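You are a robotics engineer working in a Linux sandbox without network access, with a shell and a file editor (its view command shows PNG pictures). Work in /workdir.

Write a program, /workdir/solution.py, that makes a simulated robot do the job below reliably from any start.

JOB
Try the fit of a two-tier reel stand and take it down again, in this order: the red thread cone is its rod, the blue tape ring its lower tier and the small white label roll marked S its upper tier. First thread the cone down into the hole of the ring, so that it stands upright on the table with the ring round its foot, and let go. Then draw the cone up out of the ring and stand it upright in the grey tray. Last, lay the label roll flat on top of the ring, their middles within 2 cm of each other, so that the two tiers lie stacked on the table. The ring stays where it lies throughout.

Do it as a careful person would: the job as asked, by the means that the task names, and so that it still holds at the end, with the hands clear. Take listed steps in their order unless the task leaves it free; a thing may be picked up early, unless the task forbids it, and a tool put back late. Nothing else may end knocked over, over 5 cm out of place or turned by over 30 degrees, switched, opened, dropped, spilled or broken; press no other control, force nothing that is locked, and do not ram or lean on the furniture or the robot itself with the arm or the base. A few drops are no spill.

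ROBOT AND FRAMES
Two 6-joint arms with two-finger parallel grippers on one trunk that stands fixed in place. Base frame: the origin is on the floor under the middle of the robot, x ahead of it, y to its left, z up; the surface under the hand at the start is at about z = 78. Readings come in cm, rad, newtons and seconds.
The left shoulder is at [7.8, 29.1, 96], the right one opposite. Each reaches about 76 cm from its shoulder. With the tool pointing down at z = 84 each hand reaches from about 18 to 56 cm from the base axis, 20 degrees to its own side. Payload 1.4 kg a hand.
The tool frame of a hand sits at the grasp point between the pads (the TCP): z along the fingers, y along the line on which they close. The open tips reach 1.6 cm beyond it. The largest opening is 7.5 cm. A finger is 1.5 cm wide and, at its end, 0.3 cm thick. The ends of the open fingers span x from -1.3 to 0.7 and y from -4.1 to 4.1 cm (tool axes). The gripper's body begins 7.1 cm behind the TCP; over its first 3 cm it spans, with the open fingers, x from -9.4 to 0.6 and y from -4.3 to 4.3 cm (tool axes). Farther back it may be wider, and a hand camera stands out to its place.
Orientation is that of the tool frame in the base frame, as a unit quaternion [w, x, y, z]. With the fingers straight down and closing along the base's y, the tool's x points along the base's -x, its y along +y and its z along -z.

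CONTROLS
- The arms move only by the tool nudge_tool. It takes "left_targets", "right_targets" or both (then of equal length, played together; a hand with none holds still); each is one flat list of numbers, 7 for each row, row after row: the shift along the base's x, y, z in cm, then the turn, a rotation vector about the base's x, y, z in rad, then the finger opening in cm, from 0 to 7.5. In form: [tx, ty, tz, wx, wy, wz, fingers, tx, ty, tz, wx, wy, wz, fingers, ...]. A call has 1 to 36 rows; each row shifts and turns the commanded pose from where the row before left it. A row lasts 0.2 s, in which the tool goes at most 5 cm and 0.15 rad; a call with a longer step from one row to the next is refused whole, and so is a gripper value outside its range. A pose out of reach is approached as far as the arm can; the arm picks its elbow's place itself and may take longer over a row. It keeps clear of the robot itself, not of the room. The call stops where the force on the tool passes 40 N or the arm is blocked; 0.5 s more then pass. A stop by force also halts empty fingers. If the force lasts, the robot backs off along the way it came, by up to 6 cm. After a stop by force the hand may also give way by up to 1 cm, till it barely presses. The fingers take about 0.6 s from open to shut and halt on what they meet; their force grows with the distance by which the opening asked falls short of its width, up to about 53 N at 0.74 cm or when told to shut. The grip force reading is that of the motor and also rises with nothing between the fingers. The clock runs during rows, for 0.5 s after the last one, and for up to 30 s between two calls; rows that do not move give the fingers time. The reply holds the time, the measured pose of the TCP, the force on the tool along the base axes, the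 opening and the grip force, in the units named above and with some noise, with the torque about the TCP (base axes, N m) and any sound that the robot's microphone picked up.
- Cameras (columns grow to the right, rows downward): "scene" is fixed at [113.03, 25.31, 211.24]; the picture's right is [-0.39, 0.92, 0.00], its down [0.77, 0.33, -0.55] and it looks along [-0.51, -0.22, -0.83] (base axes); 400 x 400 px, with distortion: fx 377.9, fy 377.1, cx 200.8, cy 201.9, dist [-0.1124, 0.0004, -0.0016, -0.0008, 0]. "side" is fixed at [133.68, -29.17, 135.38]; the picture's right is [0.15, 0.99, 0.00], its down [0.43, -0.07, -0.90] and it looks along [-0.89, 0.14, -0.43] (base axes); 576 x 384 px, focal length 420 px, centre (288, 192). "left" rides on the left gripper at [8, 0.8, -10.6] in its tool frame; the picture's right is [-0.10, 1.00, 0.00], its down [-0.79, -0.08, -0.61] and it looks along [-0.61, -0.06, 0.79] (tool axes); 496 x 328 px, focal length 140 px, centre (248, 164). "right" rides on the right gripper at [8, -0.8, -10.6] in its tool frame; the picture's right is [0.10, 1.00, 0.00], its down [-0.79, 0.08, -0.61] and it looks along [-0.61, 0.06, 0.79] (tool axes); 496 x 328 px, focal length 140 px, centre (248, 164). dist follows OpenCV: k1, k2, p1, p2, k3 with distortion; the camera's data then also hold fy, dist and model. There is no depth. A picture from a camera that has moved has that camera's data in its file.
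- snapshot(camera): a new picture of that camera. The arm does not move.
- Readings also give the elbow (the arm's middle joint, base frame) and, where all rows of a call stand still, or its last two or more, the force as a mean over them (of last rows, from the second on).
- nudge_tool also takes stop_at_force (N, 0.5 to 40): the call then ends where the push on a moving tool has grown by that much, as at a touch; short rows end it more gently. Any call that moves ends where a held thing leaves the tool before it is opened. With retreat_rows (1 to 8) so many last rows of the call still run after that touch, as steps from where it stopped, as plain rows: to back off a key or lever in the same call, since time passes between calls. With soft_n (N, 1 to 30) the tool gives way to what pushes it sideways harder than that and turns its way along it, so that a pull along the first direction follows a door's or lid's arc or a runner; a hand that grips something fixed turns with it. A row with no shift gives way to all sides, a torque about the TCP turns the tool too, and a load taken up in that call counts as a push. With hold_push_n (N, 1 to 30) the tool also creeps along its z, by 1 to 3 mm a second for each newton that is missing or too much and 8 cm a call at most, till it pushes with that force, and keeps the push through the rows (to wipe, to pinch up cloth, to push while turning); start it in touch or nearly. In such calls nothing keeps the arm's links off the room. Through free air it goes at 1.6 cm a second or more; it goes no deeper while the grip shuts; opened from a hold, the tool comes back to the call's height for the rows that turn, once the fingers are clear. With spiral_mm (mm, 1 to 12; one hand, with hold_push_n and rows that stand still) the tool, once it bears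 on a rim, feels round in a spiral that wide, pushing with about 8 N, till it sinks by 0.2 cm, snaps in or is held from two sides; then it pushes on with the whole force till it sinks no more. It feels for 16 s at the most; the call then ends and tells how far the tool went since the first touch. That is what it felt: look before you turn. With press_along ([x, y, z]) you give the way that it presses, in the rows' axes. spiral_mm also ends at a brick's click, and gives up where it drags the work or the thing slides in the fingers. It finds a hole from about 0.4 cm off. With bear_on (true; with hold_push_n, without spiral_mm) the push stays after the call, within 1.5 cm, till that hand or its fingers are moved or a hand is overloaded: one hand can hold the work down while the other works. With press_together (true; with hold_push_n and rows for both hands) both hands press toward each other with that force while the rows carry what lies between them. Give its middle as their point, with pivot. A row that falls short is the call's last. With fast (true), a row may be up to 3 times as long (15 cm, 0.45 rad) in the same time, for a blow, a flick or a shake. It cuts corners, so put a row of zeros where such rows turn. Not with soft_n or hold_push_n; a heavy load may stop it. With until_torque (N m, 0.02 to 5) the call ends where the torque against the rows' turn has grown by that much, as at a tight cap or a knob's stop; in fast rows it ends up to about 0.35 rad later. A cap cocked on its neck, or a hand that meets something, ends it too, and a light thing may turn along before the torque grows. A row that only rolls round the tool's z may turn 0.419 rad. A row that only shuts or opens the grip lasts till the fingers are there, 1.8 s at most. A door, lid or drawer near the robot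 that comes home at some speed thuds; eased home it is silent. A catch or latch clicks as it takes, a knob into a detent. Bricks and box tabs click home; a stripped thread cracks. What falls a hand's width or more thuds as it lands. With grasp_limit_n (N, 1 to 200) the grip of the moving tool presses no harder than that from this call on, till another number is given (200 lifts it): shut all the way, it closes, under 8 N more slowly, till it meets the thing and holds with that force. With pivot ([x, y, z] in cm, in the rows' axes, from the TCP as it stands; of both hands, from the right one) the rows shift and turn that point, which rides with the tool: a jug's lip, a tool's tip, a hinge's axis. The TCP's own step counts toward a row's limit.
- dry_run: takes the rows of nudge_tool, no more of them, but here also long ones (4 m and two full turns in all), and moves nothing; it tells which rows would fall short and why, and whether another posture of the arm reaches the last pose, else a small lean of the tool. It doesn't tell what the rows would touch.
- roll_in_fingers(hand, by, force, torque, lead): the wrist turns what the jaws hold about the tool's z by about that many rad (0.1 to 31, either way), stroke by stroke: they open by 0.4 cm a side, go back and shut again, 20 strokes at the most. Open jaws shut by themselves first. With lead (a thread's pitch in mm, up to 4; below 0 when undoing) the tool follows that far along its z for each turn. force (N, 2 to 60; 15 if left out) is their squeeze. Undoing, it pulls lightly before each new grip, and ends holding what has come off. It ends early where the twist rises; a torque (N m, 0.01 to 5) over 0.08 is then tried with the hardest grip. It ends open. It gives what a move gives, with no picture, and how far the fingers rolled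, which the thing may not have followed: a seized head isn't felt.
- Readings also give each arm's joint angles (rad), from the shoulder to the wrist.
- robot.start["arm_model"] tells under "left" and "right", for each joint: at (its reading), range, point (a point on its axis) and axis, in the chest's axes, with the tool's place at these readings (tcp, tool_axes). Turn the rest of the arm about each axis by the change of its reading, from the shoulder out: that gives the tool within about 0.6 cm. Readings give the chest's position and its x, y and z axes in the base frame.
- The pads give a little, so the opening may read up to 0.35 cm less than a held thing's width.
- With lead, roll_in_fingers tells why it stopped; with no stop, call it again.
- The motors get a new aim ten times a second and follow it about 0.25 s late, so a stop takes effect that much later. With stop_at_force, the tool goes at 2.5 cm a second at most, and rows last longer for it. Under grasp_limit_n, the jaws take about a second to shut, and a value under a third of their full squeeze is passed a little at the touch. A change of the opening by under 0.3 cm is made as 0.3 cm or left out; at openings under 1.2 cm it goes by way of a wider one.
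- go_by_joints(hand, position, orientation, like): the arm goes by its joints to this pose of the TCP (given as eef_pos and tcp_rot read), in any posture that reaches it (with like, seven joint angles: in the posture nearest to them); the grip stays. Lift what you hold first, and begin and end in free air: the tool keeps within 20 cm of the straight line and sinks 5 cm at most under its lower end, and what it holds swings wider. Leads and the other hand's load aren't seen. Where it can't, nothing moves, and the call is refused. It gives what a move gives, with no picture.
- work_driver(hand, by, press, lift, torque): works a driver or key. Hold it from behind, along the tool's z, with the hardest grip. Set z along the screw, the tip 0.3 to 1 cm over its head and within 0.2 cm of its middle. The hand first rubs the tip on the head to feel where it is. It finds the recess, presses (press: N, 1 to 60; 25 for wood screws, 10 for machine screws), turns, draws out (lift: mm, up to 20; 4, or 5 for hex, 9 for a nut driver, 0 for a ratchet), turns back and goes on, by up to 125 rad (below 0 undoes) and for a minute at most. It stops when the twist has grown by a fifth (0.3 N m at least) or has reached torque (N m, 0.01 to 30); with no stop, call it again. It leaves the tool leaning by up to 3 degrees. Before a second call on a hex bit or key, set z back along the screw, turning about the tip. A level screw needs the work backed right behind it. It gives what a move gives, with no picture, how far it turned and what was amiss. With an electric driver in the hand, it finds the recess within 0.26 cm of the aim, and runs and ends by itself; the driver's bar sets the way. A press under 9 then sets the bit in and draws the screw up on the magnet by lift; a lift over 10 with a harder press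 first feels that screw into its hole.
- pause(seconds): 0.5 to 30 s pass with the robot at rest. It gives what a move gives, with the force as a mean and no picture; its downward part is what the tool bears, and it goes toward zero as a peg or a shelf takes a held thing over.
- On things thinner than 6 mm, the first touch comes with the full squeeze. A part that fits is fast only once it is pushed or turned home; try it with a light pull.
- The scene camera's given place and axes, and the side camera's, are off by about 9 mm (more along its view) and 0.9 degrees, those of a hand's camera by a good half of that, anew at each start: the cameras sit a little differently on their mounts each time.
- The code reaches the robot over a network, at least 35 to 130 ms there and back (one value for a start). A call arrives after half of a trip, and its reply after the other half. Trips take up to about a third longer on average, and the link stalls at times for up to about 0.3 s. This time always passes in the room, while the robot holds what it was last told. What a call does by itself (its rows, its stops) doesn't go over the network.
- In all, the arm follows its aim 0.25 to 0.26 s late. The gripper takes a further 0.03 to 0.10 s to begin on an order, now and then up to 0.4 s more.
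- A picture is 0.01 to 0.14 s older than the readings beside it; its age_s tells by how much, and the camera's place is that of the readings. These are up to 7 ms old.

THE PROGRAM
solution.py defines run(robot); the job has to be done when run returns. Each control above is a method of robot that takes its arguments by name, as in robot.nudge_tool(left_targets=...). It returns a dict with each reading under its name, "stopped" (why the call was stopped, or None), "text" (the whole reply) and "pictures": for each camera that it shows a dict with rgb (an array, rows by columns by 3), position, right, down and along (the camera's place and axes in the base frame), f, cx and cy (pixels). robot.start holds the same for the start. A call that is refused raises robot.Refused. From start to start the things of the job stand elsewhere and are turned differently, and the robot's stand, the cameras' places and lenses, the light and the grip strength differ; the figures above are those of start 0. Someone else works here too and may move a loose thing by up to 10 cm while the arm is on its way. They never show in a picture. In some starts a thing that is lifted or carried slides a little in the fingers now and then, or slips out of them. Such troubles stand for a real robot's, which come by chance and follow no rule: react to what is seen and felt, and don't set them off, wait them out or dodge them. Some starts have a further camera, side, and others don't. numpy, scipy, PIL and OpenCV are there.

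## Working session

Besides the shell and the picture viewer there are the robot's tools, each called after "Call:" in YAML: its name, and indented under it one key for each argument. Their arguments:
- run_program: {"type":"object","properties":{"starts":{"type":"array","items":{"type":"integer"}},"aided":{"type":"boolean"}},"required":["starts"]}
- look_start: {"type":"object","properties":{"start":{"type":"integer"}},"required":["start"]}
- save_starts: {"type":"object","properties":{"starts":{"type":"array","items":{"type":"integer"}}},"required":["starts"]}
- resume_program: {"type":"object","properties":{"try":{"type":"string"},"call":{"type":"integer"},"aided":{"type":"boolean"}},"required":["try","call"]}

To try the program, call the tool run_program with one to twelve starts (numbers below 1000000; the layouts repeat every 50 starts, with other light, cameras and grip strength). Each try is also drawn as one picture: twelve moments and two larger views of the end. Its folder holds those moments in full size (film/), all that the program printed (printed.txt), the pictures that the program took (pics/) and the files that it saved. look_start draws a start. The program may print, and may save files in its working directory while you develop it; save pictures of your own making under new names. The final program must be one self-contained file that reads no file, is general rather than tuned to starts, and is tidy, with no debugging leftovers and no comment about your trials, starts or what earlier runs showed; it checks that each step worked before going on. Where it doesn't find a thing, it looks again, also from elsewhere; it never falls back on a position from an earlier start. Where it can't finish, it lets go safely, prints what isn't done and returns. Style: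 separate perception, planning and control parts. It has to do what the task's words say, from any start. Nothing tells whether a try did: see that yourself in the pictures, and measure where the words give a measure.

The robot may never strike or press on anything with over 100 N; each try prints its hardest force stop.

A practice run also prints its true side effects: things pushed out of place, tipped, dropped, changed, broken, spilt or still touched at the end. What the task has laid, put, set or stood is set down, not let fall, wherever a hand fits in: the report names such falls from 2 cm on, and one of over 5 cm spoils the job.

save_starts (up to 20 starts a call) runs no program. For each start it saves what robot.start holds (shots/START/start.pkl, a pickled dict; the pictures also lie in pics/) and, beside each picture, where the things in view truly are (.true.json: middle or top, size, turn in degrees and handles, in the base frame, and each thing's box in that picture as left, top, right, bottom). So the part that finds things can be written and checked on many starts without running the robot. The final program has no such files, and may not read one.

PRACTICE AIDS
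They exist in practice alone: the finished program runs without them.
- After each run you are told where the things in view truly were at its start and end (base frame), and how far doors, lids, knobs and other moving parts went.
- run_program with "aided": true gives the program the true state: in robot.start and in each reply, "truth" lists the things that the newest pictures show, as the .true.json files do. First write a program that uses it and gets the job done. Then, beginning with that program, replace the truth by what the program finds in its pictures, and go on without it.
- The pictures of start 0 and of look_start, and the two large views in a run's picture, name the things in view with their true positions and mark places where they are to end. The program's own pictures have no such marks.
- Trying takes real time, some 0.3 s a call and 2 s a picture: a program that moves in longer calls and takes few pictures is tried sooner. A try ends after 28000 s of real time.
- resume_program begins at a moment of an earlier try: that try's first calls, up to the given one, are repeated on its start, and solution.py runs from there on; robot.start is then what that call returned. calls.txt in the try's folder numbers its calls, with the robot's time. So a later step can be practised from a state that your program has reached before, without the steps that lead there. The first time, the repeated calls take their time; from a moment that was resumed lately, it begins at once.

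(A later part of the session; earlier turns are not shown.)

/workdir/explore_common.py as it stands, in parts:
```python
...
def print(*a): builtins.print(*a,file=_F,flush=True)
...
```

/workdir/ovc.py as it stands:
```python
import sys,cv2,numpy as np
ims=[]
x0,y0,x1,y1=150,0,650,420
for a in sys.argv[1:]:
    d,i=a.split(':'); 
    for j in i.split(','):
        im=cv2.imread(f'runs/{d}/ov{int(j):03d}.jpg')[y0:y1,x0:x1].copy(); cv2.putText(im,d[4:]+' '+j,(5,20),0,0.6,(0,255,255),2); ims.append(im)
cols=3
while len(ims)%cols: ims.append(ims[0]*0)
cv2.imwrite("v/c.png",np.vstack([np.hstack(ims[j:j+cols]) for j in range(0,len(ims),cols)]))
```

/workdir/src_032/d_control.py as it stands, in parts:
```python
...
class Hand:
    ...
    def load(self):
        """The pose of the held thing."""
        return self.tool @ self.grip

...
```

```bash
cd /workdir && cat > t18.py <<'EOF'
import sys,pickle,numpy as np
from scipy.spatial.transform import Rotation as R
d=sys.argv[1]; st,log=pickle.load(open(f'runs/{d}/log.pkl','rb')); last=None
for i,(n,k,r) in enumerate(log):
    if n=='nudge_tool' and 'right_targets' in k:
        if k['right_targets'][-1]!=0: last=None; continue
        T=[t for t in r['truth'] if t['name']=='label roll'][0]
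        w,x,y,z=r['right_tcp_rot']; A=R.from_quat([x,y,z,w]).as_matrix()
        rel=(np.array(T['centre'])-r['right_eef_pos']); fw=np.cross(A[:,1],[0,0,1])
        rel=np.array([rel@fw,rel@A[:,1],rel[2]])
        if last is None: last=rel; print('grip')
        print(' ',i+1,'tilt %.1f'%np.degrees(np.arccos(-A[2,2])),'roll z',T['centre'][2],'t',T['tilt'],'rel',(rel-last).round(2),'w',r['right_gripper_width'],r['right_grasp_force'],r.get('stopped') and 'STOP' or '')
EOF
python3 t18.py 032_start260; python3 ovc.py 032_start260:152,164,196,233,274,283 2>/dev/null || ls runs/032_start260/ov*.jpg | tail -45 | tr '\n' ' '
```

```text
grip
  150 tilt 25.0 roll z 80.9 t 0 rel [0. 0. 0.] w 3.63 36.4 
  152 tilt 24.8 roll z 80.9 t 0 rel [-0.04  0.02  0.01] w 3.63 36.7 
  153 tilt 24.6 roll z 80.9 t 0 rel [-0.03  0.02 -0.06] w 3.63 36.4 
  154 tilt 23.3 roll z 81.0 t 1 rel [-0.13  0.03 -0.05] w 3.63 36.6 
  155 tilt 23.4 roll z 81.0 t 1 rel [-0.09 -0.06 -0.11] w 3.63 35.8 
  156 tilt 24.4 roll z 81.4 t 0 rel [-0.06 -0.09 -0.13] w 3.63 37.0 
  157 tilt 25.0 roll z 82.2 t 1 rel [-0.09 -0.14 -0.17] w 3.63 35.9 
  158 tilt 25.2 roll z 83.5 t 1 rel [-0.08  0.05 -0.13] w 3.63 36.2 
  159 tilt 24.7 roll z 84.6 t 0 rel [-0.01 -0.   -0.05] w 3.63 35.8 
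  161 tilt 24.8 roll z 84.8 t 0 rel [-0.06 -0.24 -0.09] w 3.63 36.6 
  163 tilt 24.8 roll z 84.8 t 0 rel [-0.08 -0.13 -0.11] w 3.63 36.1 
  165 tilt 26.6 roll z 80.9 t 0 rel [-0.72  0.15 -5.05] w 0.0 17.1 STOP
grip
  195 tilt 29.5 roll z 80.9 t 0 rel [0. 0. 0.] w 3.76 39.9 
  197 tilt 29.5 roll z 80.9 t 0 rel [-0.01  0.   -0.04] w 3.76 39.5 
  198 tilt 28.3 roll z 81.0 t 1 rel [ 0.16 -0.03 -0.1 ] w 3.61 40.9 
  199 tilt 28.0 roll z 81.0 t 1 rel [ 0.05 -0.08 -0.14] w 3.59 40.7 
  200 tilt 28.2 roll z 81.0 t 1 rel [ 0.09 -0.05 -0.15] w 3.59 41.0 
  201 tilt 28.8 roll z 81.3 t 2 rel [ 0.1  -0.15 -0.2 ] w 3.59 41.2 
  202 tilt 32.3 roll z 80.9 t 0 rel [-0.87 -0.03 -3.33] w 0.0 19.3 STOP
grip
  232 tilt 28.7 roll z 80.9 t 0 rel [0. 0. 0.] w 3.78 39.9 
  234 tilt 28.7 roll z 80.9 t 0 rel [ 0.01 -0.09  0.  ] w 3.76 40.2 
  235 tilt 27.8 roll z 81.0 t 1 rel [ 0.08 -0.04 -0.08] w 3.69 34.6 
  236 tilt 26.3 roll z 81.1 t 1 rel [ 0.03 -0.05 -0.13] w 3.65 40.3 
  237 tilt 27.2 roll z 81.3 t 1 rel [ 0.04 -0.03 -0.19] w 3.65 40.4 
  238 tilt 28.4 roll z 82.0 t 2 rel [ 0.04 -0.04 -0.2 ] w 3.65 40.2 
  239 tilt 29.0 roll z 83.2 t 2 rel [ 0.18 -0.07 -0.15] w 3.65 40.2 
  240 tilt 28.6 roll z 84.2 t 2 rel [ 0.14 -0.06 -0.17] w 3.65 40.2 
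  241 tilt 30.1 roll z 80.9 t 0 rel [-0.18  0.65 -4.95] w 0.0 18.6 STOP
grip
  272 tilt 28.7 roll z 80.9 t 1 rel [0. 0. 0.] w 3.65 41.4 
  274 tilt 28.4 roll z 80.9 t 0 rel [ 0.03 -0.03 -0.01] w 3.65 40.4 
  275 tilt 27.9 roll z 80.9 t 0 rel [-0.08 -0.18 -0.09] w 3.65 40.0 
  276 tilt 27.5 roll z 81.0 t 1 rel [-0.03  0.06 -0.06] w 3.65 40.7 
  277 tilt 27.5 roll z 81.0 t 1 rel [-0.09  0.08 -0.12] w 3.65 40.3 
  278 tilt 27.3 roll z 81.2 t 1 rel [-0.11  0.09 -0.17] w 3.65 40.4 
  279 tilt 28.7 roll z 82.3 t 0 rel [-0.08  0.07 -0.08] w 3.65 40.4 
  280 tilt 28.5 roll z 83.4 t 0 rel [-0.09 -0.06 -0.1 ] w 3.65 39.9 
  281 tilt 28.7 roll z 84.6 t 1 rel [-0.07  0.08 -0.05] w 3.65 39.8 
  283 tilt 28.6 roll z 85.2 t 1 rel [-0.02 -0.07 -0.05] w 3.65 39.7 
  285 tilt 29.0 roll z 85.3 t 1 rel [-0.   -0.09 -0.11] w 3.65 39.5 
  287 tilt 29.1 roll z 85.1 t 1 rel [ 0.1  -0.04 -0.2 ] w 3.65 39.9 
  289 tilt 28.3 roll z 84.6 t 3 rel [ 0.19  0.06 -0.3 ] w 3.61 39.0 
  291 tilt 27.3 roll z 84.8 t 2 rel [ 0.23  0.03 -0.37] w 3.61 38.3 
  294 tilt 26.8 roll z 84.5 t 1 rel [ 0.18  0.05 -0.46] w 3.61 38.4 
  296 tilt 25.9 roll z 83.9 t 1 rel [ 0.1   0.14 -0.42] w 3.61 38.1 
  298 tilt 26.3 roll z 83.5 t 1 rel [ 0.11  0.12 -0.35] w 3.61 38.4 
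runs/032_start260/ov151.jpg runs/032_start260/ov160.jpg runs/032_start260/ov162.jpg runs/032_start260/ov164.jpg runs/032_start260/ov177.jpg runs/032_start260/ov180.jpg runs/032_start260/ov182.jpg runs/032_start260/ov184.jpg runs/032_start260/ov186.jpg runs/032_start260/ov188.jpg runs/032_start260/ov190.jpg runs/032_start260/ov192.jpg runs/032_start260/ov194.jpg runs/032_start260/ov196.jpg runs/032_start260/ov214.jpg runs/032_start260/ov217.jpg runs/032_start260/ov219.jpg runs/032_start260/ov221.jpg runs/032_start260/ov223.jpg runs/032_start260/ov225.jpg runs/032_start260/ov227.jpg runs/032_start260/ov229.jpg runs/032_start260/ov231.jpg runs/032_start260/ov233.jpg runs/032_start260/ov254.jpg runs/032_start260/ov257.jpg runs/032_start260/ov259.jpg runs/032_start260/ov261.jpg runs/032_start260/ov263.jpg runs/032_start260/ov265.jpg runs/032_start260/ov267.jpg runs/032_start260/ov269.jpg runs/032_start260/ov271.jpg runs/032_start260/ov273.jpg runs/032_start260/ov282.jpg runs/032_start260/ov284.jpg runs/032_start260/ov286.jpg runs/032_start260/ov288.jpg runs/032_start260/ov290.jpg runs/032_start260/ov292.jpg runs/032_start260/ov293.jpg runs/032_start260/ov295.jpg runs/032_start260/ov297.jpg runs/032_start260/ov299.jpg runs/032_start260/ov307.jpg 
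```

```bash
cd /workdir && cat build.sh && ./build.sh final && wc -l solution.py && awk 'length>120{print FILENAME": "FNR": "length}' solution.py; grep -n -i -E "trace|DBG|truth|start[0-9]|trial|debug|open\(|pickle|imwrite" solution.py; python3 -m pyflakes solution.py 2>&1 | head
```

```text
#!/bin/bash
cd /workdir
if [ "$1" = final ]; then cat src/a_head.py src/b_percept.py src/c_plan.py src/d_control.py | grep -v '#DBG' > solution.py
else cat src/a_head.py src/b_percept.py src/c_plan.py src/d_control.py src/z_debug.py > solution.py; fi
python3 -m py_compile solution.py
1313 solution.py
python3.13: No module named pyflakes
```

```bash
cd /workdir && sed -n 1,420p solution.py
```

```text
"""Try the fit of a two-tier reel stand and take it down again.

The left hand threads the cone into the ring, lets go, draws it out and stands it in the tray.
The right hand takes the label roll by its wall, one finger in the core, and lays it on the ring.
Lengths are in cm, angles in rad, places in the base frame. A thing's origin is the middle of its foot.
"""
import copy
from contextlib import suppress
from dataclasses import dataclass
from typing import Callable

import cv2
import numpy as np
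from scipy.ndimage import gaussian_filter1d, map_coordinates
from scipy.spatial.transform import Rotation

TABLE_Z = 78.0
WORK_AREA = np.array([[20.0, -62.0], [80.0, 62.0]])
UP = np.array([0.0, 0.0, 1.0])

CONE_PROFILE = ((3.25, 0.95), (3.38, 1.25), (2.22, 10.1), (1.28, 10.52))  # (radius, height) of the red thread
CONE_RADIUS, CONE_FOOT_RADIUS, CONE_MIDDLE, CONE_HEIGHT = 3.4, 3.1, 5.3, 11.8
RING_RADIUS, RING_BLUE_RADIUS, RING_HOLE_RADIUS, RING_HEIGHT = 5.62, 4.11, 3.8, 2.45
ROLL_RADIUS, ROLL_HOLE_RADIUS, ROLL_HEIGHT = 4.52, 1.22, 5.8
TRAY_HALF, TRAY_HEIGHT, TRAY_FLOOR = np.array([10.0, 7.0]), 4.0, 0.4

FULL_OPENING = 7.5
FINGER_TIP = 1.6    # tool z of the finger's end
FINGER_FACE = 0.65  # tool x of its straight face, the one toward the hand camera
FINGER_SECTIONS = np.array([  # tool z, thickness, tool x of the sloped face
    [1.45, 0.28, -0.42], [1.0, 0.36, -0.83], [0.5, 0.46, -1.34], [0.0, 0.55, -1.74], [-1.0, 0.73, -2.35],
    [-2.0, 1.09, -2.93], [-3.0, 1.54, -3.32], [-4.0, 1.98, -3.8], [-5.0, 2.35, -4.3]])


class Failure(Exception):
    """A step that cannot be finished."""


class Setback(Exception):
    """Something went otherwise than planned, and the step is worth another try."""


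# ---------------------------------------------------------------------------------------------- geometry

def turn(vector):
    return Rotation.from_rotvec(vector).as_matrix()


def turn_vector(matrix):
    return Rotation.from_matrix(matrix).as_rotvec()


def norm(vector):
    return float(np.linalg.norm(vector))


def unit(vector):
    return vector / np.maximum(np.linalg.norm(vector, axis=-1, keepdims=True), 1e-12)


def level(vector):
    """The horizontal part of a vector."""
    return vector * [1.0, 1.0, 0.0]


def at_height(place, z):
    return np.array([place[0], place[1], z])


def turn_between(a, b):
    """Rotation vector of the shortest turn that takes direction a to direction b."""
    axis = np.cross(a, b)
    return unit(axis) * np.arctan2(norm(axis), a @ b)


def circle(radius, z, count):
    angles = np.arange(count) * 2 * np.pi / count
    return np.stack([radius * np.cos(angles), radius * np.sin(angles), np.full(count, float(z))], 1)


class Pose:
    def __init__(self, position, axes=None):
        self.position = np.array(position, float)
        self.axes = np.eye(3) if axes is None else np.array(axes, float)

    def __matmul__(self, other):
        return Pose(self.apply(other.position), self.axes @ other.axes)

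    def apply(self, points):
        return np.asarray(points) @ self.axes.T + self.position

    def inverse(self):
        return Pose(-self.position @ self.axes, self.axes.T)

    def shifted(self, shift):
        return Pose(self.position + shift, self.axes)

    @property
    def axis(self):
        return self.axes[:, 2]

    @property
    def lean(self):
        return norm(turn_between(UP, self.axis))


def upright(pose, z):
    return Pose(at_height(pose.position, z), turn(turn_between(pose.axis, UP)) @ pose.axes)


# -------------------------------------------------------------------------------------------- perception

RED, BLUE, BRIGHT, COOL, GREY = range(5)          # colour layers in which edges are sought
LEAST_EDGE = np.array([6.0, 6.0, 8.0, 4.0, 4.0])  # grey levels per pixel, for each layer
CLOSE_RANGE = 30.0                                # from a hand camera, within which a fit is exact
FARTHEST_MOVE = 22.0                              # from where a thing was last seen
LEANING = 0.12                                    # rad, beyond which a thing does not stand on its foot


def camera_pose(picture):
    axes = np.stack([picture["right"], picture["down"], picture["along"]], 1)
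    return Pose(picture["position"], Rotation.from_matrix(axes).as_matrix())


class View:
    """A picture with its camera, and a mask of what the robot or a nearer thing hides in it."""

    def __init__(self, picture):
        self.rgb = np.asarray(picture["rgb"], np.float32)
        self.camera = camera_pose(picture)
        self.focal = np.array([picture["f"], picture.get("fy", picture["f"])])
        self.centre = np.array([picture["cx"], picture["cy"]])
        self.distortion = np.array(picture.get("dist", np.zeros(5)), float)
        self.size = np.array(self.rgb.shape[1::-1])
        self.hidden = np.zeros(self.rgb.shape[:2], np.uint8)
        red, green, blue = np.moveaxis(self.rgb, 2, 0)
        cool = 110 * np.log((blue + 10) / (red + 10))
        self.layers = np.stack([0.85 * red - 1.2 * green, blue - (red + green) / 2, (red + green + blue) / 3,
                                cool, -np.abs(cool + 9)])
        self.smooth = cv2.GaussianBlur(self.rgb, (0, 0), 0.8) + 3.0

    def project(self, points):
        local = (points - self.camera.position) @ self.camera.axes
        depth = np.maximum(local[..., 2], 0.5)
        x, y = local[..., 0] / depth, local[..., 1] / depth
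        if self.distortion.any():
            k1, k2, p1, p2, k3 = self.distortion[:5]
            r2 = np.minimum(x * x + y * y, 1.5)
            gain = 1 + r2 * (k1 + r2 * (k2 + r2 * k3))
            x, y = (x * gain + 2 * p1 * x * y + p2 * (r2 + 2 * x * x),
                    y * gain + 2 * p2 * x * y + p1 * (r2 + 2 * y * y))
        return np.stack([x, y], -1) * self.focal + self.centre

    def point_at(self, pixel, z):
        """Where the ray through a pixel meets a level plane, or None."""
        flat = (np.asarray(pixel, float) - self.centre) / self.focal
        flat = cv2.undistortPoints(flat.reshape(1, 1, 2), np.eye(3), self.distortion).ravel()
        ray = self.camera.axes @ [flat[0], flat[1], 1.0]
        depth = (z - self.camera.position[2]) / min(ray[2], -1e-9)
        return self.camera.position + depth * ray if 0 < depth < 400 else None

    def is_close(self, pose):
        return norm(pose.position - self.camera.position) < CLOSE_RANGE

    def lookup(self, image, pixels):
        index = np.clip(np.rint(pixels), 0, self.size - 1).astype(int)
        return image[index[..., 1], index[..., 0]]

    def shows(self, pixels):
        inside = np.all((pixels > 2) & (pixels < self.size - 3), -1)
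        return inside & (self.lookup(self.hidden, pixels) == 0)

    def behind(self, parts):
        """This view, without what the convex hulls of these point sets cover."""
        mask = np.zeros_like(self.hidden)
        for points in parts:
            if np.min((points - self.camera.position) @ self.camera.axis) > 0.5:
                pixels = np.clip(np.rint(self.project(points)), -5000, 5000).astype(np.int32)
                cv2.fillConvexPoly(mask, cv2.convexHull(pixels), 1)
        view = copy.copy(self)
        view.hidden = self.hidden | cv2.dilate(mask, np.ones((5, 5), np.uint8))
        return view


# An outline is an array of edge samples in a thing's own frame, as seen from an eye. Each row holds the point,
# the edge's direction, a direction toward the side on which the layer is higher, and that layer.

def edge_rows(points, along, higher, layer):
    rows = np.empty((len(points), 10))
    rows[:, :3], rows[:, 3:6], rows[:, 6:9], rows[:, 9] = points, along, higher, layer
    return rows


def line_edge(start, end, higher, layer, spacing=0.4):
    start, end = np.asarray(start, float), np.asarray(end, float)
    count = max(1, round(norm(end - start) / spacing))
    share = (np.arange(count)[:, None] + 0.5) / count
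    return edge_rows(start + share * (end - start), unit(end - start), higher, layer)


def rim_edge(radius, z, layer, higher_inside=True, count=64):
    outward = circle(1.0, 0.0, count)
    return edge_rows(circle(radius, z, count), np.cross(UP, outward), -outward if higher_inside else outward, layer)


def faces_eye(lower, upper, eye, count=64):
    """Which parts of the band between two (radius, height) points of a round thing face the eye."""
    return ((upper[1] - lower[1]) * (circle(1.0, 0.0, count) @ eye - lower[0])
            + (lower[0] - upper[0]) * (eye[2] - lower[1])) > 0


def round_silhouette(profile, eye, layer):
    """Silhouette of a convex round thing: a list of its rims, from the foot up, and then of its flanks."""
    closed = [(0.0, profile[0][1]), *profile, (0.0, profile[-1][1])]
    facing = [faces_eye(a, b, eye) for a, b in zip(closed, closed[1:])]
    edges = [rim_edge(*point, layer)[facing[i] != facing[i + 1]] for i, point in enumerate(profile)]
    for (r0, z0), (r1, z1) in zip(profile, profile[1:]):
        cosine = (r0 + (r1 - r0) / (z1 - z0) * (eye[2] - z0)) / max(norm(eye[:2]), 1e-6)
        if abs(cosine) < 0.98:
            for angle in np.arctan2(eye[1], eye[0]) + np.array([-1, 1]) * np.arccos(cosine):
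                outward = np.array([np.cos(angle), np.sin(angle), 0.0])
                edges.append(line_edge(r0 * outward + z0 * UP, r1 * outward + z1 * UP, -outward, layer))
    return edges


def cone_outline(eye):
    """The border of the red thread, which the white neck breaks at the top and the white foot hides from below."""
    toward_eye = unit(level(eye))
    edges = round_silhouette(CONE_PROFILE, eye, RED)
    if eye[2] < CONE_PROFILE[0][1]:
        foot = rim_edge(*CONE_PROFILE[0], RED)
        foot[:, 6:9] = UP
        edges[:2] = [foot[foot[:, :3] @ toward_eye > 1.5]]
    rows = np.vstack(edges)
    is_by_neck = (np.abs(rows[:, :3] @ np.cross(UP, toward_eye)) < 1.6) & (rows[:, 2] > CONE_PROFILE[2][1] - 0.01)
    collar = rim_edge(*CONE_PROFILE[3], RED, higher_inside=False, count=24)
    collar[:, 6:9] -= 0.5 * UP
    is_shown = faces_eye(*CONE_PROFILE[2:], eye, 24) & (collar[:, :3] @ toward_eye > 0.6)
    return np.vstack([rows[~is_by_neck], collar[is_shown]])


def ring_outline(eye):
    profile = ((RING_RADIUS, 0.0), (RING_RADIUS, RING_HEIGHT))
    near_rim = rim_edge(*profile[1], BRIGHT)[faces_eye(*profile, eye)]
    core = rim_edge(RING_BLUE_RADIUS, RING_HEIGHT, BLUE, higher_inside=False)
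    return np.vstack([*round_silhouette(profile, eye, BLUE), near_rim, core])


def roll_outline(eye):
    """The white top with its hole; seen from low down, the grey printed wall instead of the top's far rim."""
    profile = ((ROLL_RADIUS, 0.0), (ROLL_RADIUS, ROLL_HEIGHT))
    elevation = np.arctan2(eye[2] - ROLL_HEIGHT, norm(eye[:2]))
    rim = rim_edge(*profile[1], BRIGHT)
    hole = rim_edge(ROLL_HOLE_RADIUS, ROLL_HEIGHT, BRIGHT, higher_inside=False, count=20)
    if elevation > 0.5:
        return np.vstack([rim, hole])
    foot, _, *flanks = round_silhouette(profile, eye, GREY)
    rim[:, 6:9] = UP
    return np.vstack([rim[faces_eye(*profile, eye)], foot, *flanks] + [hole] * int(elevation > 0.15))


def tray_sides():
    """Start, end and outward direction of each side of the tray's foot."""
    corners = np.array([[1, 1, 0], [-1, 1, 0], [-1, -1, 0], [1, -1, 0]]) * np.append(TRAY_HALF, 0.0)
    return [(a, b, unit(np.cross(b - a, UP))) for a, b in zip(corners, np.roll(corners, -1, 0))]


def tray_outline(eye):
    """The foot of the near walls and, counting for less, the rim of the far ones."""
    edges = []
    for start, end, outward in tray_sides():
        height, spacing = (0.0, 0.45) if (eye - start) @ outward > 0 else (TRAY_HEIGHT, 0.9)
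        edges.append(line_edge(start + height * UP, end + height * UP, -outward, COOL, spacing)[1:-1])
    return np.vstack(edges)


def finger_lines(opening, side):
    """The outer and the inner silhouette line of one finger, in the tool frame."""
    z, thickness, slope_x = FINGER_SECTIONS.T
    outer = np.stack([np.full_like(z, FINGER_FACE), side * (opening / 2 + thickness), z], 1)
    inner = np.stack([slope_x, np.full_like(z, side * opening / 2), z], 1)
    return outer, inner


def gripper_outline(opening):
    edges = []
    for side in (-1, 1):
        outer, inner = finger_lines(opening, side)
        for line, away in ((outer, side), (inner[:7], -side)):
            edges += [line_edge(a, b, [0, away, 0], BRIGHT, spacing=0.25) for a, b in zip(line, line[1:])]
        tip = [FINGER_FACE, side * (opening / 2 + 0.1), FINGER_TIP]
        edges.append(edge_rows([tip] * 3, [0, 1, 0], [0, 0, 1], BRIGHT))
    return np.vstack(edges)


def gripper_parts(opening):
    """Point sets whose hulls cover the fingers and the gripper's body, in the tool frame."""
    parts = [np.array([[x, y, z] for x in (FINGER_FACE, -9.4) for y in (-6.0, 6.0) for z in (-6.5, -13.0)])]
    for side in (-1, 1):
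        outer, inner = finger_lines(opening, side)
        tip = [FINGER_FACE, side * opening / 2, FINGER_TIP]
        root = [[FINGER_FACE, side * (opening / 2 + y), -7.0] for y in (0.0, 3.2)]
        parts += [np.vstack([tip, outer[:5], inner[:5]]), np.vstack([outer[4:], inner[4:], root])]
    return parts


@dataclass
class Fit:
    pose: Pose
    covariance: np.ndarray  # of the shift (base axes) and the turn (own axes)
    support: float          # share of the outline's samples in view that lie on an edge
    seen: float             # share of the outline that is in view

    @property
    def merit(self):
        return self.support * self.seen ** 0.3


def seek_edges(view, rows, pose, reach):
    """For each outline sample in view: the nearest strong edge across it, its normal, and whether there is one."""
    points = pose.apply(rows[:, :3])
    pixels = view.project(points)
    along = unit(view.project(points + 0.01 * rows[:, 3:6] @ pose.axes.T) - pixels)
    higher = view.project(points + 0.01 * rows[:, 6:9] @ pose.axes.T) - pixels
    normal = along[:, ::-1] * [-1, 1]
    normal *= np.where(np.sum(normal * higher, 1) < 0, -1, 1)[:, None]
    step, margin = 0.25, 8
    offsets = np.arange(-reach / step - margin, reach / step + margin + 1) * step
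    probes = (pixels[:, None, None] + offsets[:, None, None] * normal[:, None, None]
              + np.array([-0.7, 0.0, 0.7])[:, None] * along[:, None, None])
    layer = np.broadcast_to(rows[:, 9, None, None], probes.shape[:-1])
    profile = map_coordinates(view.layers, [layer, probes[..., 1], probes[..., 0]], order=1, mode="nearest")
    slope = gaussian_filter1d(profile.mean(2), 2.5, axis=1, order=1, mode="nearest") / step
    is_peak = (slope >= np.roll(slope, 1, 1)) & (slope > np.roll(slope, -1, 1)) & (np.abs(offsets) <= reach)
    best = np.argmax(is_peak * slope / (1 + (offsets / reach) ** 2), 1).clip(1, len(offsets) - 2)
    index = np.arange(len(rows))
    before, peak, after = (slope[index, best + k] for k in (-1, 0, 1))
    offset = offsets[best] + step * 0.5 * np.clip((before - after) / (before - 2 * peak + after - 1e-9), -1, 1)
    edges = pixels + offset[:, None] * normal
    found = is_peak[index, best] & (peak > LEAST_EDGE[rows[:, 9].astype(int)]) & view.shows(edges)
    return edges, normal, found


def fit_outline(view, outline, guess, spread, reaches=(6, 4, 2, 2)):
    """Shift and turn a thing till its outline lies on the picture's edges; spread is how far it may be off."""
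    spread = np.maximum(np.array(spread, float), 1e-5)
    change, pose = np.zeros(6), guess
    for reach in reaches:
        rows = outline(pose.inverse().apply(view.camera.position))
        in_view = view.shows(view.project(pose.apply(rows[:, :3])))
        if in_view.sum() < 12:
            return None
        edges, normal, found = seek_edges(view, rows[in_view], pose, reach)
        local, edges, normal = rows[in_view][found, :3], edges[found], normal[found]
        for _ in range(5):
            points = pose.apply(local)
            pixels = view.project(points)
            miss = np.sum((pixels - edges) * normal, 1)
            pull = np.stack([np.sum((view.project(points + 0.01 * e) - pixels) * normal, 1) / 0.01
                             for e in np.eye(3)], 1)
            jacobian = np.hstack([pull, np.cross(local, pull @ pose.axes)])
            weight = 1 / (1 + (miss / (0.25 * reach)) ** 2) / (0.5 * reach) ** 2
            covariance = np.linalg.inv(jacobian.T @ (jacobian * weight[:, None]) + np.diag(spread ** -2))
            change -= covariance @ (jacobian.T @ (weight * miss) + change / spread ** 2)
            pose = Pose(guess.position + change[:3], guess.axes @ turn(change[3:]))
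    return Fit(pose, covariance, np.sum(np.abs(miss) < 0.9) / in_view.sum(), in_view.mean())


def in_work_area(place):
    return bool(np.all((place[:2] > WORK_AREA[0]) & (place[:2] < WORK_AREA[1])))


def red_mask(view):
    return view.smooth[..., 0] > 1.9 * view.smooth[..., 1:].max(2) + 6


def blue_mask(view):
    return view.smooth[..., 2] > 1.3 * view.smooth[..., :2].max(2) + 6


def colour_patches(view, mask, height, width):
    """Places on the table of those patches of a mask that are of a likely size."""
    mask = (mask & (view.hidden == 0)).astype(np.uint8)
    mask = cv2.morphologyEx(mask, cv2.MORPH_CLOSE, np.ones((3, 3), np.uint8))
    count, labels, stats, _ = cv2.connectedComponentsWithStats(mask)
    places = []
    for label in sorted(range(1, count), key=lambda i: -stats[i, cv2.CC_STAT_AREA])[:10]:
        hull = cv2.moments(cv2.convexHull(cv2.findNonZero((labels == label).astype(np.uint8))))
        if hull["m00"] < 30:
            continue
        place = view.point_at([hull["m10"] / hull["m00"], hull["m01"] / hull["m00"]], TABLE_Z + height)
        if place is not None and in_work_area(place):
            depth = (place - view.camera.position) @ view.camera.axis
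            if 0.3 < np.sqrt(hull["m00"]) * depth / view.focal[0] / width < 2.2:
                places.append(at_height(place, TABLE_Z))
    return places[:4]


def table_grid(spacing):
    x, y = (np.arange(low, high, spacing) for low, high in WORK_AREA.T)
    return np.stack(np.meshgrid(x, y, [TABLE_Z], indexing="ij"), -1).reshape(-1, 3)


def best_places(places, scores, least, count=3):
    """Indices of the best scores, each a few cm from the better ones."""
    scores, chosen = scores.copy(), []
    while len(chosen) < count and len(scores) and scores.max() > least:
        chosen.append(int(np.argmax(scores)))
        scores[np.linalg.norm(places - places[chosen[-1]], axis=1) < 4.0] = -np.inf
    return chosen


def leaning_poses(point, height, lean, count):
    """Poses that lean in each direction, with the point at this height on their axis."""
    return [Pose(point - height * axes[:, 2], axes) for axes in map(turn, circle(lean, 0.0, count))]


def cone_guesses(view):
    """Upright at each red patch, then leaning or lying there."""
    for lean, middle_z, count in ((0.0, CONE_MIDDLE, 1), (0.4, 5.8, 6), (1.7, 3.2, 12)):
```

```bash
cd /workdir && sed -n 420,880p solution.py
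```

```text
    for lean, middle_z, count in ((0.0, CONE_MIDDLE, 1), (0.4, 5.8, 6), (1.7, 3.2, 12)):
        for place in colour_patches(view, red_mask(view), middle_z, 7.5):
            yield from leaning_poses(place + middle_z * UP, CONE_MIDDLE, lean, count)


def ring_guesses(view):
    return [Pose(place) for place in colour_patches(view, blue_mask(view), 1.3, 10.0)]


def disc_places(view, z):
    """Places at this height where a white disc with a dark middle stands out from its surroundings."""
    places = level(table_grid(0.5)) + z * UP
    places = places[view.shows(view.project(places))]
    brightness = np.log(view.smooth.mean(2)) - 2.0 * blue_mask(view)
    hole, face, around = (view.lookup(brightness, view.project(places[:, None] + circle(r, 0.0, n)))
                          for r, n in ((0.0, 1), (2.7, 12), (5.8, 12)))
    dimmest = np.sort(face, 1)[:, 1]
    scores = np.minimum(dimmest - hole[:, 0], 2 * (dimmest - np.median(around, 1)))
    return places[best_places(places, scores, 0.2)]


def roll_guesses(view):
    """Upright on the table, then on top of the ring, then leaning on it."""
    for lean, rise, count in ((0.0, 0.0, 1), (0.0, RING_HEIGHT, 1), (0.4, 1.3, 6)):
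        for place in disc_places(view, TABLE_Z + rise + ROLL_HEIGHT):
            yield from leaning_poses(place, ROLL_HEIGHT, lean, count)


def tray_guesses(view):
    """Places and turns at which a cool grey box stands out from the warmer table all round."""
    red, green, blue = np.log(np.moveaxis(view.smooth, 2, 0))
    coolness, brightness = blue - red, green
    greyish = (np.abs(coolness) < 0.45) & (np.abs(green - red) < 0.35)
    places = table_grid(1.5)
    places = places[view.shows(view.project(places))]
    scores = []
    yaws = np.arange(18) * np.pi / 18
    for yaw in yaws:
        axes, contrast, valid = turn(yaw * UP), [], []
        for start, end, outward in tray_sides():
            line = (start + np.linspace(0.12, 0.88, 5)[:, None] * (end - start)) @ axes.T
            outward = axes @ outward
            far = (view.camera.position - places - line[0]) @ outward < 0
            line = places[:, None] + line + (TRAY_HEIGHT * far)[:, None, None] * UP
            inner, outer = view.project(line - 1.3 * outward), view.project(line + 1.3 * outward)
            step = view.lookup(coolness, inner) - view.lookup(coolness, outer)
            lighter = view.lookup(brightness, inner) > view.lookup(brightness, outer) - 0.4
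            contrast.append(np.clip(step / 0.3, -1, 1) * view.lookup(greyish, inner) * lighter)
            valid.append(view.shows(inner) & view.shows(outer))
        contrast, valid = np.hstack(contrast), np.hstack(valid)
        scores.append(np.sum(contrast * valid, 1) / np.maximum(valid.sum(1), 14))
    scores = np.array(scores)
    return [Pose(places[i], turn(yaws[np.argmax(scores[:, i])] * UP))
            for i in best_places(places, scores.max(0), 0.4)]


def round_hull(profile):
    return [np.vstack([circle(radius, z, 24) for radius, z in profile])]


def ring_walls():
    rims = np.stack([circle(r, z, 16) for r in (RING_HOLE_RADIUS, RING_RADIUS) for z in (0.0, RING_HEIGHT)], 1)
    return list(np.concatenate([rims, np.roll(rims, 1, 0)], 1))


def tray_walls():
    return [np.array([a, b, a + TRAY_HEIGHT * UP, b + TRAY_HEIGHT * UP]) for a, b, _ in tray_sides()]


@dataclass(frozen=True, eq=False)
class Thing:
    name: str
    radius: float
    height: float
    parts: list           # point sets whose hulls make it up
    outline: Callable
    guesses: Callable
    least_support: float  # see Fit
    least_seen: float = 0.25
    is_round: bool = True

    def lowest(self, pose):
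        return min(pose.apply(part)[:, 2].min() for part in self.parts)


CONE = Thing("thread cone", CONE_RADIUS, CONE_HEIGHT,
             round_hull(((CONE_FOOT_RADIUS, 0.0), *CONE_PROFILE, (1.3, CONE_HEIGHT))), cone_outline, cone_guesses, 0.65)
RING = Thing("tape ring", RING_RADIUS, RING_HEIGHT, ring_walls(), ring_outline, ring_guesses, 0.6)
ROLL = Thing("label roll", ROLL_RADIUS, ROLL_HEIGHT, round_hull(((ROLL_RADIUS, 0.0), (ROLL_RADIUS, ROLL_HEIGHT))),
             roll_outline, roll_guesses, 0.6)
TRAY = Thing("tray", norm(TRAY_HALF), TRAY_HEIGHT, tray_walls(), tray_outline, tray_guesses, 0.55, 0.8, False)
THINGS = (CONE, ROLL, RING, TRAY)


def fit_thing(view, thing, guess, rise=0.0, lean=0.0, reaches=(6, 4, 2, 2)):
    """Fit a thing near a guess; it may also be higher or lower by about rise, and lean by about lean."""
    if guess.lean > LEANING:
        rise, lean, reaches = rise + 1.0, lean + 0.2, (8, *reaches)
    spread = [3.0, 3.0, rise] + ([lean, lean, 0.0] if thing.is_round else [0.0, 0.0, 0.2])
    fit = fit_outline(view, thing.outline, guess, spread, reaches)
    return fit if fit and fit.support >= thing.least_support and fit.seen >= thing.least_seen else None


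def find_thing(view, thing, guess=None, rise=0.0, lean=0.0):
    """Fit a thing where it is expected, or else where it may have been moved to. None if it is not in view."""
    fits = [guess and fit_thing(view, thing, guess, rise, lean)]
    if fits[0] and fits[0].support > 0.85:
        return fits[0]
    for place in thing.guesses(view):
        if not guess or norm(place.position - guess.position) < FARTHEST_MOVE:
            fits.append(fit_thing(view, thing, place, rise, lean))
            if fits[-1] and fits[-1].merit > 0.9:
                break
    return max(filter(None, fits), key=lambda fit: fit.merit, default=None)


def rough_pose(picture, thing):
    """About where a fixed camera shows a thing, or None."""
    fit = find_thing(View(picture), thing, None, rise=1.0, lean=0.02)
    return fit and upright(fit.pose, TABLE_Z)


def fit_held(view, thing, guess, tool):
    """Fit a held thing. It lies as before unless the picture shows that it has slid down or swung."""
    pivot = guess.inverse().apply(tool.position)

    def outline(eye):
        rows = thing.outline(eye + pivot)
        rows[:, :3] -= pivot
        return rows

    def fit_from(slide, swing, give, reaches):
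        start = Pose(tool.position - slide * guess.axis, turn(swing * tool.axes[:, 1]) @ guess.axes)
        fit = fit_outline(view, outline, start, give * np.array([0.3, 0.3, 0.4, 0.06, 0.06, 0.0]), reaches)
        if fit and fit.support >= thing.least_support and fit.seen >= thing.least_seen:
            fit.pose = fit.pose @ Pose(-pivot)
            return fit
        return None

    kept = fit_from(0.0, 0.0, 0.08, (3, 2))
    free = fit_from(0.0, 0.0, 1.0, (8, 5, 3, 2, 2))
    if free and free.support > 0.9 and free.seen > 0.55:
        return free
    if kept and kept.support > max(0.7, free.support - 0.15 if free else 0.0):
        return kept
    starts = [(slide, swing) for slide in (0.0, 1.0, 2.0, 3.2) for swing in (0.0, -0.2, 0.2, -0.4, 0.4)]
    starts += [(0.0, swing) for swing in (-0.6, 0.6, -0.8, 0.8)]
    fits = [kept] + [fit_from(slide, swing, 1.0, (8, 5, 3, 2, 2)) for slide, swing in starts]
    return max(filter(None, fits), key=lambda fit: fit.merit, default=None)


class HandEye:
    """How one hand and its camera truly lie, given what the motors read.

    The camera's mount is measured on the fingers. The tool's turn and height errors are tracked by a Kalman
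    filter, from things that are known to stand upright on the table.
    """

    def __init__(self, picture, reading):
        self.given_mount = reading.inverse() @ camera_pose(picture)
        self.mount = self.given_mount
        self.is_calibrated = False
        self.error = np.zeros(4)  # turn about the tool's axes, height
        self.covariance = np.diag([0.06, 0.06, 0.06, 1.0]) ** 2

    def true_pose(self, reading):
        return Pose(reading.position + self.error[3] * UP, reading.axes @ turn(self.error[:3]))

    def reading_for(self, pose):
        return Pose(pose.position - self.error[3] * UP, pose.axes @ turn(-self.error[:3]))

    def reading_of(self, picture):
        return camera_pose(picture) @ self.given_mount.inverse()

    def camera(self, reading):
        return self.true_pose(reading) @ self.mount

    def calibrate(self, picture, opening):
        view = View(picture)
        view.camera = self.given_mount
        rows = gripper_outline(opening)
        fit = fit_outline(view, lambda _eye: rows, Pose(np.zeros(3)), [0.5] * 3 + [0.006] * 3, (16, 10, 6, 3, 2, 2))
        if fit and fit.support > 0.8:
            self.mount, self.is_calibrated = fit.pose.inverse() @ self.given_mount, True

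    def drift(self, distance, angle):
        """The errors change as the arm moves."""
        turned, risen = 0.001 + 0.0003 * distance + 0.02 * angle, 0.05 + 0.015 * distance + 0.6 * angle
        self.covariance += np.diag([turned, turned, turned, risen]) ** 2

    def doubt(self):
        """How much higher or lower, and how far aslant, an upright thing may seem."""
        lean = np.sqrt(np.max(np.diag(self.covariance)[:3]))
        return 0.8 + np.sqrt(self.covariance[3, 3]) + 15 * lean, 0.05 + lean

    def level_by(self, thing, fit, floor, reading, is_close):
        """Whether a thing can be standing upright at this height. If so, and if it is close, learn from it."""
        tool = self.true_pose(reading)
        arm = fit.pose.position - tool.position
        miss = np.array([fit.pose.position[2] - floor, *turn_between(UP, fit.pose.axis)[:2]])
        effect = np.column_stack([np.vstack([np.cross(arm, UP) @ tool.axes, tool.axes[:2]]), [1, 0, 0]])
        slack = 0.02 if thing is CONE else 0.008
        noise = fit.covariance[2:5, 2:5] + np.diag([7 * slack + 0.006 * norm(arm), slack, slack]) ** 2
        surprise = miss @ np.linalg.solve(effect @ self.covariance @ effect.T + noise, miss)
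        if not is_close:
            return surprise < 25 or thing is RING
        if surprise > 16:
            if thing is not RING or fit.support < 0.9:
                return False
            self.covariance += np.diag([0.03, 0.03, 0.03, 0.5]) ** 2  # nothing lifts the ring, so the error is here
        gain = self.covariance @ effect.T @ np.linalg.inv(effect @ self.covariance @ effect.T + noise)
        self.error -= gain @ miss
        self.covariance -= gain @ effect @ self.covariance
        return True


class Table:
    """Where the things were last seen."""

    def __init__(self):
        self.poses = {}

    def survey(self, pictures, thing):
        """Note about where the fixed cameras show a thing. If none does, its place is unknown."""
        self.poses.pop(thing, None)
        pose = next(filter(None, (rough_pose(picture, thing) for picture in pictures)), None)
        if pose:
            self.poses[thing] = pose

    def locate_tray(self, pictures):
        """Place the tray by how the fixed cameras show it to lie from the ring, which a hand has seen from close."""
        before, ring, exact, rough = self.poses[TRAY], self.poses[RING], [], []
        for picture in pictures:
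            tray, mark = rough_pose(picture, TRAY), rough_pose(picture, RING)
            if tray and mark and norm(ring.position - mark.position) < 5.0:
                exact.append(tray.shifted(ring.position - mark.position))
            elif tray:
                rough.append(tray)
        self.poses[TRAY] = min(exact or rough or [before], key=lambda pose: norm(pose.position - before.position))

    def floor_under(self, thing, place):
        """The height at which a thing would stand at this place."""
        if thing in (RING, TRAY):
            return TABLE_Z
        ring, tray = self.poses.get(RING), self.poses.get(TRAY)
        off_ring = norm(level(place - ring.position)) if ring else np.inf
        if off_ring < 7.3 and (thing is ROLL or off_ring > 2.4):
            return TABLE_Z + RING_HEIGHT
        if tray and np.all(np.abs(tray.inverse().apply(place)[:2]) < TRAY_HALF - 1.5):
            return TABLE_Z + TRAY_FLOOR
        return TABLE_Z

    def clear_view(self, view, thing):
        """The view without what other things may hide of this one."""
        if thing not in self.poses:
            return view
        place = self.poses[thing].position
        toward_eye = unit(level(view.camera.position - place))
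        parts = [pose.apply(part) for other, pose in self.poses.items() if other is not thing for part in other.parts]
        return view.behind([part for part in parts if np.max((part - place) @ toward_eye) > 0.5
                            and np.max(part[:, 2]) > place[2] + 0.5 * (thing is ROLL) * ROLL_HEIGHT])

    def observe(self, view, eye, reading, wanted, held):
        """Update the things from a hand camera's view, seeking the wanted ones all over the table.

        Returns a dict of the things seen, which tells for each whether it stands upright on its floor.
        """
        standing, in_camera = {}, {}
        for thing in THINGS:
            guess = self.poses.get(thing)
            clear = self.clear_view(view, thing)
            rise, lean = eye.doubt()
            if thing is held:
                fit = fit_held(clear, thing, guess, eye.true_pose(reading))
            elif thing in wanted:
                fit = find_thing(clear, thing, guess, rise, lean)
            elif guess and thing.is_round and view.is_close(guess):
                fit = fit_thing(clear, thing, guess, rise, lean)
                fit = fit if fit and fit.support > 0.8 and fit.seen > 0.5 else None
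            else:
                continue
            if not fit:
                continue
            self.poses[thing], in_camera[thing] = fit.pose, view.camera.inverse() @ fit.pose
            floor = self.floor_under(thing, fit.pose.position)
            standing[thing] = thing is TRAY or (
                thing is not held and eye.level_by(thing, fit, floor, reading, view.is_close(fit.pose)))
            view.camera = eye.camera(reading)
        for thing, pose in in_camera.items():
            self.poses[thing] = pose = view.camera @ pose
            if standing[thing]:
                pose = upright(pose, self.floor_under(thing, pose.position))
                fit = fit_thing(self.clear_view(view, thing), thing, pose, reaches=(3, 2))
                self.poses[thing] = fit.pose if fit else pose
        return standing


# ---------------------------------------------------------------------------------------------- planning

TOOL_DOWN = np.diag([-1.0, 1.0, -1.0])
WRIST_IN_TOOL = np.array([-4.4, 0.0, -24.0])
SHOULDER_OFFSET, SHOULDER_Z = 2.0, 96.0
WRIST_REACH = 50.4                       # from the shoulder, with the elbow still a little bent
WRIST_NEAREST = 20.0                     # and with the elbow not quite folded
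WRIST_ROLL = 1.8                         # either way
USUAL_TILT, MOST_TILT = 0.42, 0.98       # of the tool, outward from straight down
TRAVEL_Z = 98.0
CLEARANCE = 1.4                          # under a carried thing
CONE_GRIP_HEIGHT = 7.4
LYING_OPENING = 6.2
PINCH = np.array([-0.55, 0.0, 0.0])      # midway between the edges of the fingers, in the tool frame
ROLL_GRIP_OPENING = 5.2
CORE_FINGER = np.array([FINGER_FACE, -(ROLL_GRIP_OPENING / 2 + 0.1), FINGER_TIP])  # its lowest corner
FINGER_SPAN_IN_HOLE = 2.0
WEDGE_ANGLE = np.radians(21)             # between the tool's z and the middle line of a finger


class ArmPlanner:
    """Poses for one arm. The tool leans away from the arm's base, so that the fingers close level."""

    def __init__(self, base, eye):
        self.base, self.eye = level(np.array(base, float)), eye

    def outward(self, place):
        return unit(level(place - self.base))

    def pose(self, position, tilt):
        outward = self.outward(position)
        return Pose(position, turn(np.arctan2(outward[1], outward[0]) * UP) @ turn([0.0, -tilt, 0.0]) @ TOOL_DOWN)

    def polar(self, distance, bearing, z, tilt):
        return self.pose(self.base + [distance * np.cos(bearing), distance * np.sin(bearing), z], tilt)

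    def stretch(self, pose):
        """How far the wrist is from the shoulder."""
        wrist = self.eye.reading_for(pose).apply(WRIST_IN_TOOL)
        return np.hypot(norm(level(wrist - self.base)) - SHOULDER_OFFSET, wrist[2] - SHOULDER_Z)

    def reaches(self, pose):
        return self.stretch(pose) < WRIST_REACH

    def tilt_for(self, positions, least=USUAL_TILT):
        """The least tilt with which the hand reaches all these positions."""
        return next((tilt for tilt in np.arange(least, MOST_TILT, 0.017)
                     if all(self.reaches(self.pose(position, tilt)) for position in positions)), MOST_TILT)

    def most_tilt(self, position):
        return next((tilt for tilt in np.arange(MOST_TILT, 0.0, -0.05)
                     if self.stretch(self.pose(position, tilt)) > WRIST_NEAREST), 0.0)

    def lookout(self, place, back=11.0, z=TRAVEL_Z):
        position = at_height(place - back * self.outward(place), z)
        return self.pose(position, self.tilt_for([position], least=0.52))

    def cone_grip(self, cone, tilt):
        return self.pose(cone.position + CONE_GRIP_HEIGHT * cone.axis + 0.2 * self.outward(cone.position), tilt)

    def points_inward(self, cone):
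        """Whether a lying cone's neck points so far toward the arm that the wrist cannot roll behind its foot."""
        return unit(level(cone.axis)) @ self.outward(cone.position) < np.cos(WRIST_ROLL)

    def lying_grip(self, cone, tilt, height, aside):
        """Across a toppled cone, at this height along it, with both fingertips clear of what it lies on."""
        place = cone.apply([0.0, 0.0, height])
        along = self.pose(place, tilt).axis
        closing = unit(np.cross(cone.axis, along)) * (-1 if self.points_inward(cone) else 1)
        axes = np.column_stack([np.cross(closing, along), closing, along])
        grip = Pose(place + aside * closing - axes @ PINCH, axes)
        lowest = min(grip.apply(part)[:, 2].min() for part in gripper_parts(LYING_OPENING)[1:])
        return grip.shifted(max(place[2] - 2.0 - lowest, 0.0) / along[2] * along)

    def lying_choice(self, poses):
        """The tilt, height and offset of the lying grip that leaves most room beside the fingers."""
        cone = poses[CONE]
        least = USUAL_TILT if self.points_inward(cone) else 0.0
        tilt = min(self.tilt_for([cone.apply([0.0, 0.0, 9.4]) + 4.0 * UP], least), 0.7)
        tips = [[x, y * (LYING_OPENING / 2 + 0.3), 1.0] for x in (-0.8, FINGER_FACE) for y in (-1, 1)]

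        def room(choice):
            points = self.lying_grip(cone, *choice).apply(tips)
            return min([0.6] + [gaps(other, pose, points).min() for other, pose in poses.items() if other is not CONE])

        return max(((tilt, height, aside) for height in (9.6, 10.1, 8.8) for aside in (0.0, -0.45, 0.45)), key=room)

    def righting_path(self, cone, tool, floor):
        """Tool poses that tip a cone up over the edge of its foot.

        The wrist turns with it as far as it can. For the rest it swings between the fingers, at first by its
        weight and then by the friction of the floor, on which the edge is pressed.
        """
        swing = turn_between(cone.axis, UP)
        heel = cone.position + CONE_FOOT_RADIUS * np.cross(cone.axis, unit(swing))
        lever, pivot = tool.apply(PINCH) - heel, at_height(heel, floor)
        end = pivot + turn(swing) @ lever
        is_neck_by_camera = cone.axis @ tool.axes[:, 0] > 0
        usual = self.pose(end, self.tilt_for([end], least=0.0) if is_neck_by_camera else self.most_tilt(end)).axes
        spin = turn_between(turn(swing) @ tool.axes[:, 1], usual[:, 1])
        slip = turn_vector((turn(spin) @ turn(swing) @ tool.axes).T @ usual)
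        count = 2 + int(cone.lean / 0.35)
        for share in np.arange(1, count + 1) / count:
            press = 0.8 * ((1 - share) * cone.lean < 0.7)
            tip = turn(share * spin) @ turn(share * swing)
            axes = tip @ tool.axes @ turn(share * slip)
            yield Pose(pivot + tip @ lever - press * UP - axes @ PINCH, axes)

    def roll_grip(self, roll, tilt):
        """One finger in the core hole, as deep as its wedge allows, and the other outside the wall."""
        depth, corner_ahead = finger_in_hole(tilt)
        hole = roll.apply([0.0, 0.0, ROLL_HEIGHT])
        axes = turn(turn_between(UP, roll.axis)) @ self.pose(hole, tilt).axes
        corner = hole - depth * roll.axis + corner_ahead * np.cross(axes[:, 1], roll.axis)
        return Pose(corner - axes @ CORE_FINGER, axes)

    def roll_on_finger(self, tool, tilt):
        """Where the roll is if it has stayed wedged on the finger as that opened."""
        roll = Pose(tool.position)
        return (tool @ self.roll_grip(roll, tilt).inverse() @ roll).shifted(-0.6 * tool.axes[:, 1])

    def carrying(self, grip, foot, tilt):
        """The tool pose that brings a held thing's foot to this place; grip is its pose in the tool frame.

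        The thing is kept upright, unless the place is only reached with a little more tilt.
        """
        axes = self.pose(foot, tilt).axes
        slant = turn_between(axes @ grip.axis, UP)
        axes = turn(unit(slant) * np.clip(norm(slant) - 0.02, 0.0, 0.3)) @ axes
        for _ in range(15):
            pose = Pose(foot - axes @ grip.position, axes)
            if self.reaches(pose):
                break
            axes = axes @ turn([0.0, -0.015, 0.0])
        return pose


def finger_in_hole(tilt):
    """How deep the lowest corner of a tilted finger goes into the roll's hole, and how far ahead of its middle."""
    depths = np.arange(0.6, 1.9, 0.05)
    z, _, slope_x = FINGER_SECTIONS.T
    width, length = FINGER_FACE - slope_x, FINGER_TIP - z
    rise, out = width * np.sin(tilt) + length * np.cos(tilt), width * np.cos(tilt) - length * np.sin(tilt)
    behind, ahead = depths * np.tan(tilt), np.maximum.accumulate(np.interp(depths, rise, out))
    last = np.flatnonzero(behind + ahead < FINGER_SPAN_IN_HOLE)[-1]
    return depths[last], (behind[last] - ahead[last]) / 2 - 0.08


def hanging_height(roll, tool, floor):
    """How far over its floor the roll hangs on the open finger in its core. Zero if the finger is out of it."""
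    tip = roll.inverse().apply(tool.apply(CORE_FINGER))
    is_in_core = norm(tip[:2]) < ROLL_HOLE_RADIUS + 0.6 and tip[2] < ROLL_HEIGHT
    return ROLL.lowest(roll) - floor if is_in_core else 0.0


def gaps(thing, pose, points):
    """How far these points lie from a thing's wall, seen from above."""
    local = np.abs(pose.inverse().apply(level(points) + pose.position[2] * UP)[:, :2])
    if thing.is_round:
        return np.linalg.norm(local, axis=1) - thing.radius
    beyond = local - TRAY_HALF
    return np.linalg.norm(np.maximum(beyond, 0.0), axis=1) - np.minimum(beyond.max(1), 0.0)
```

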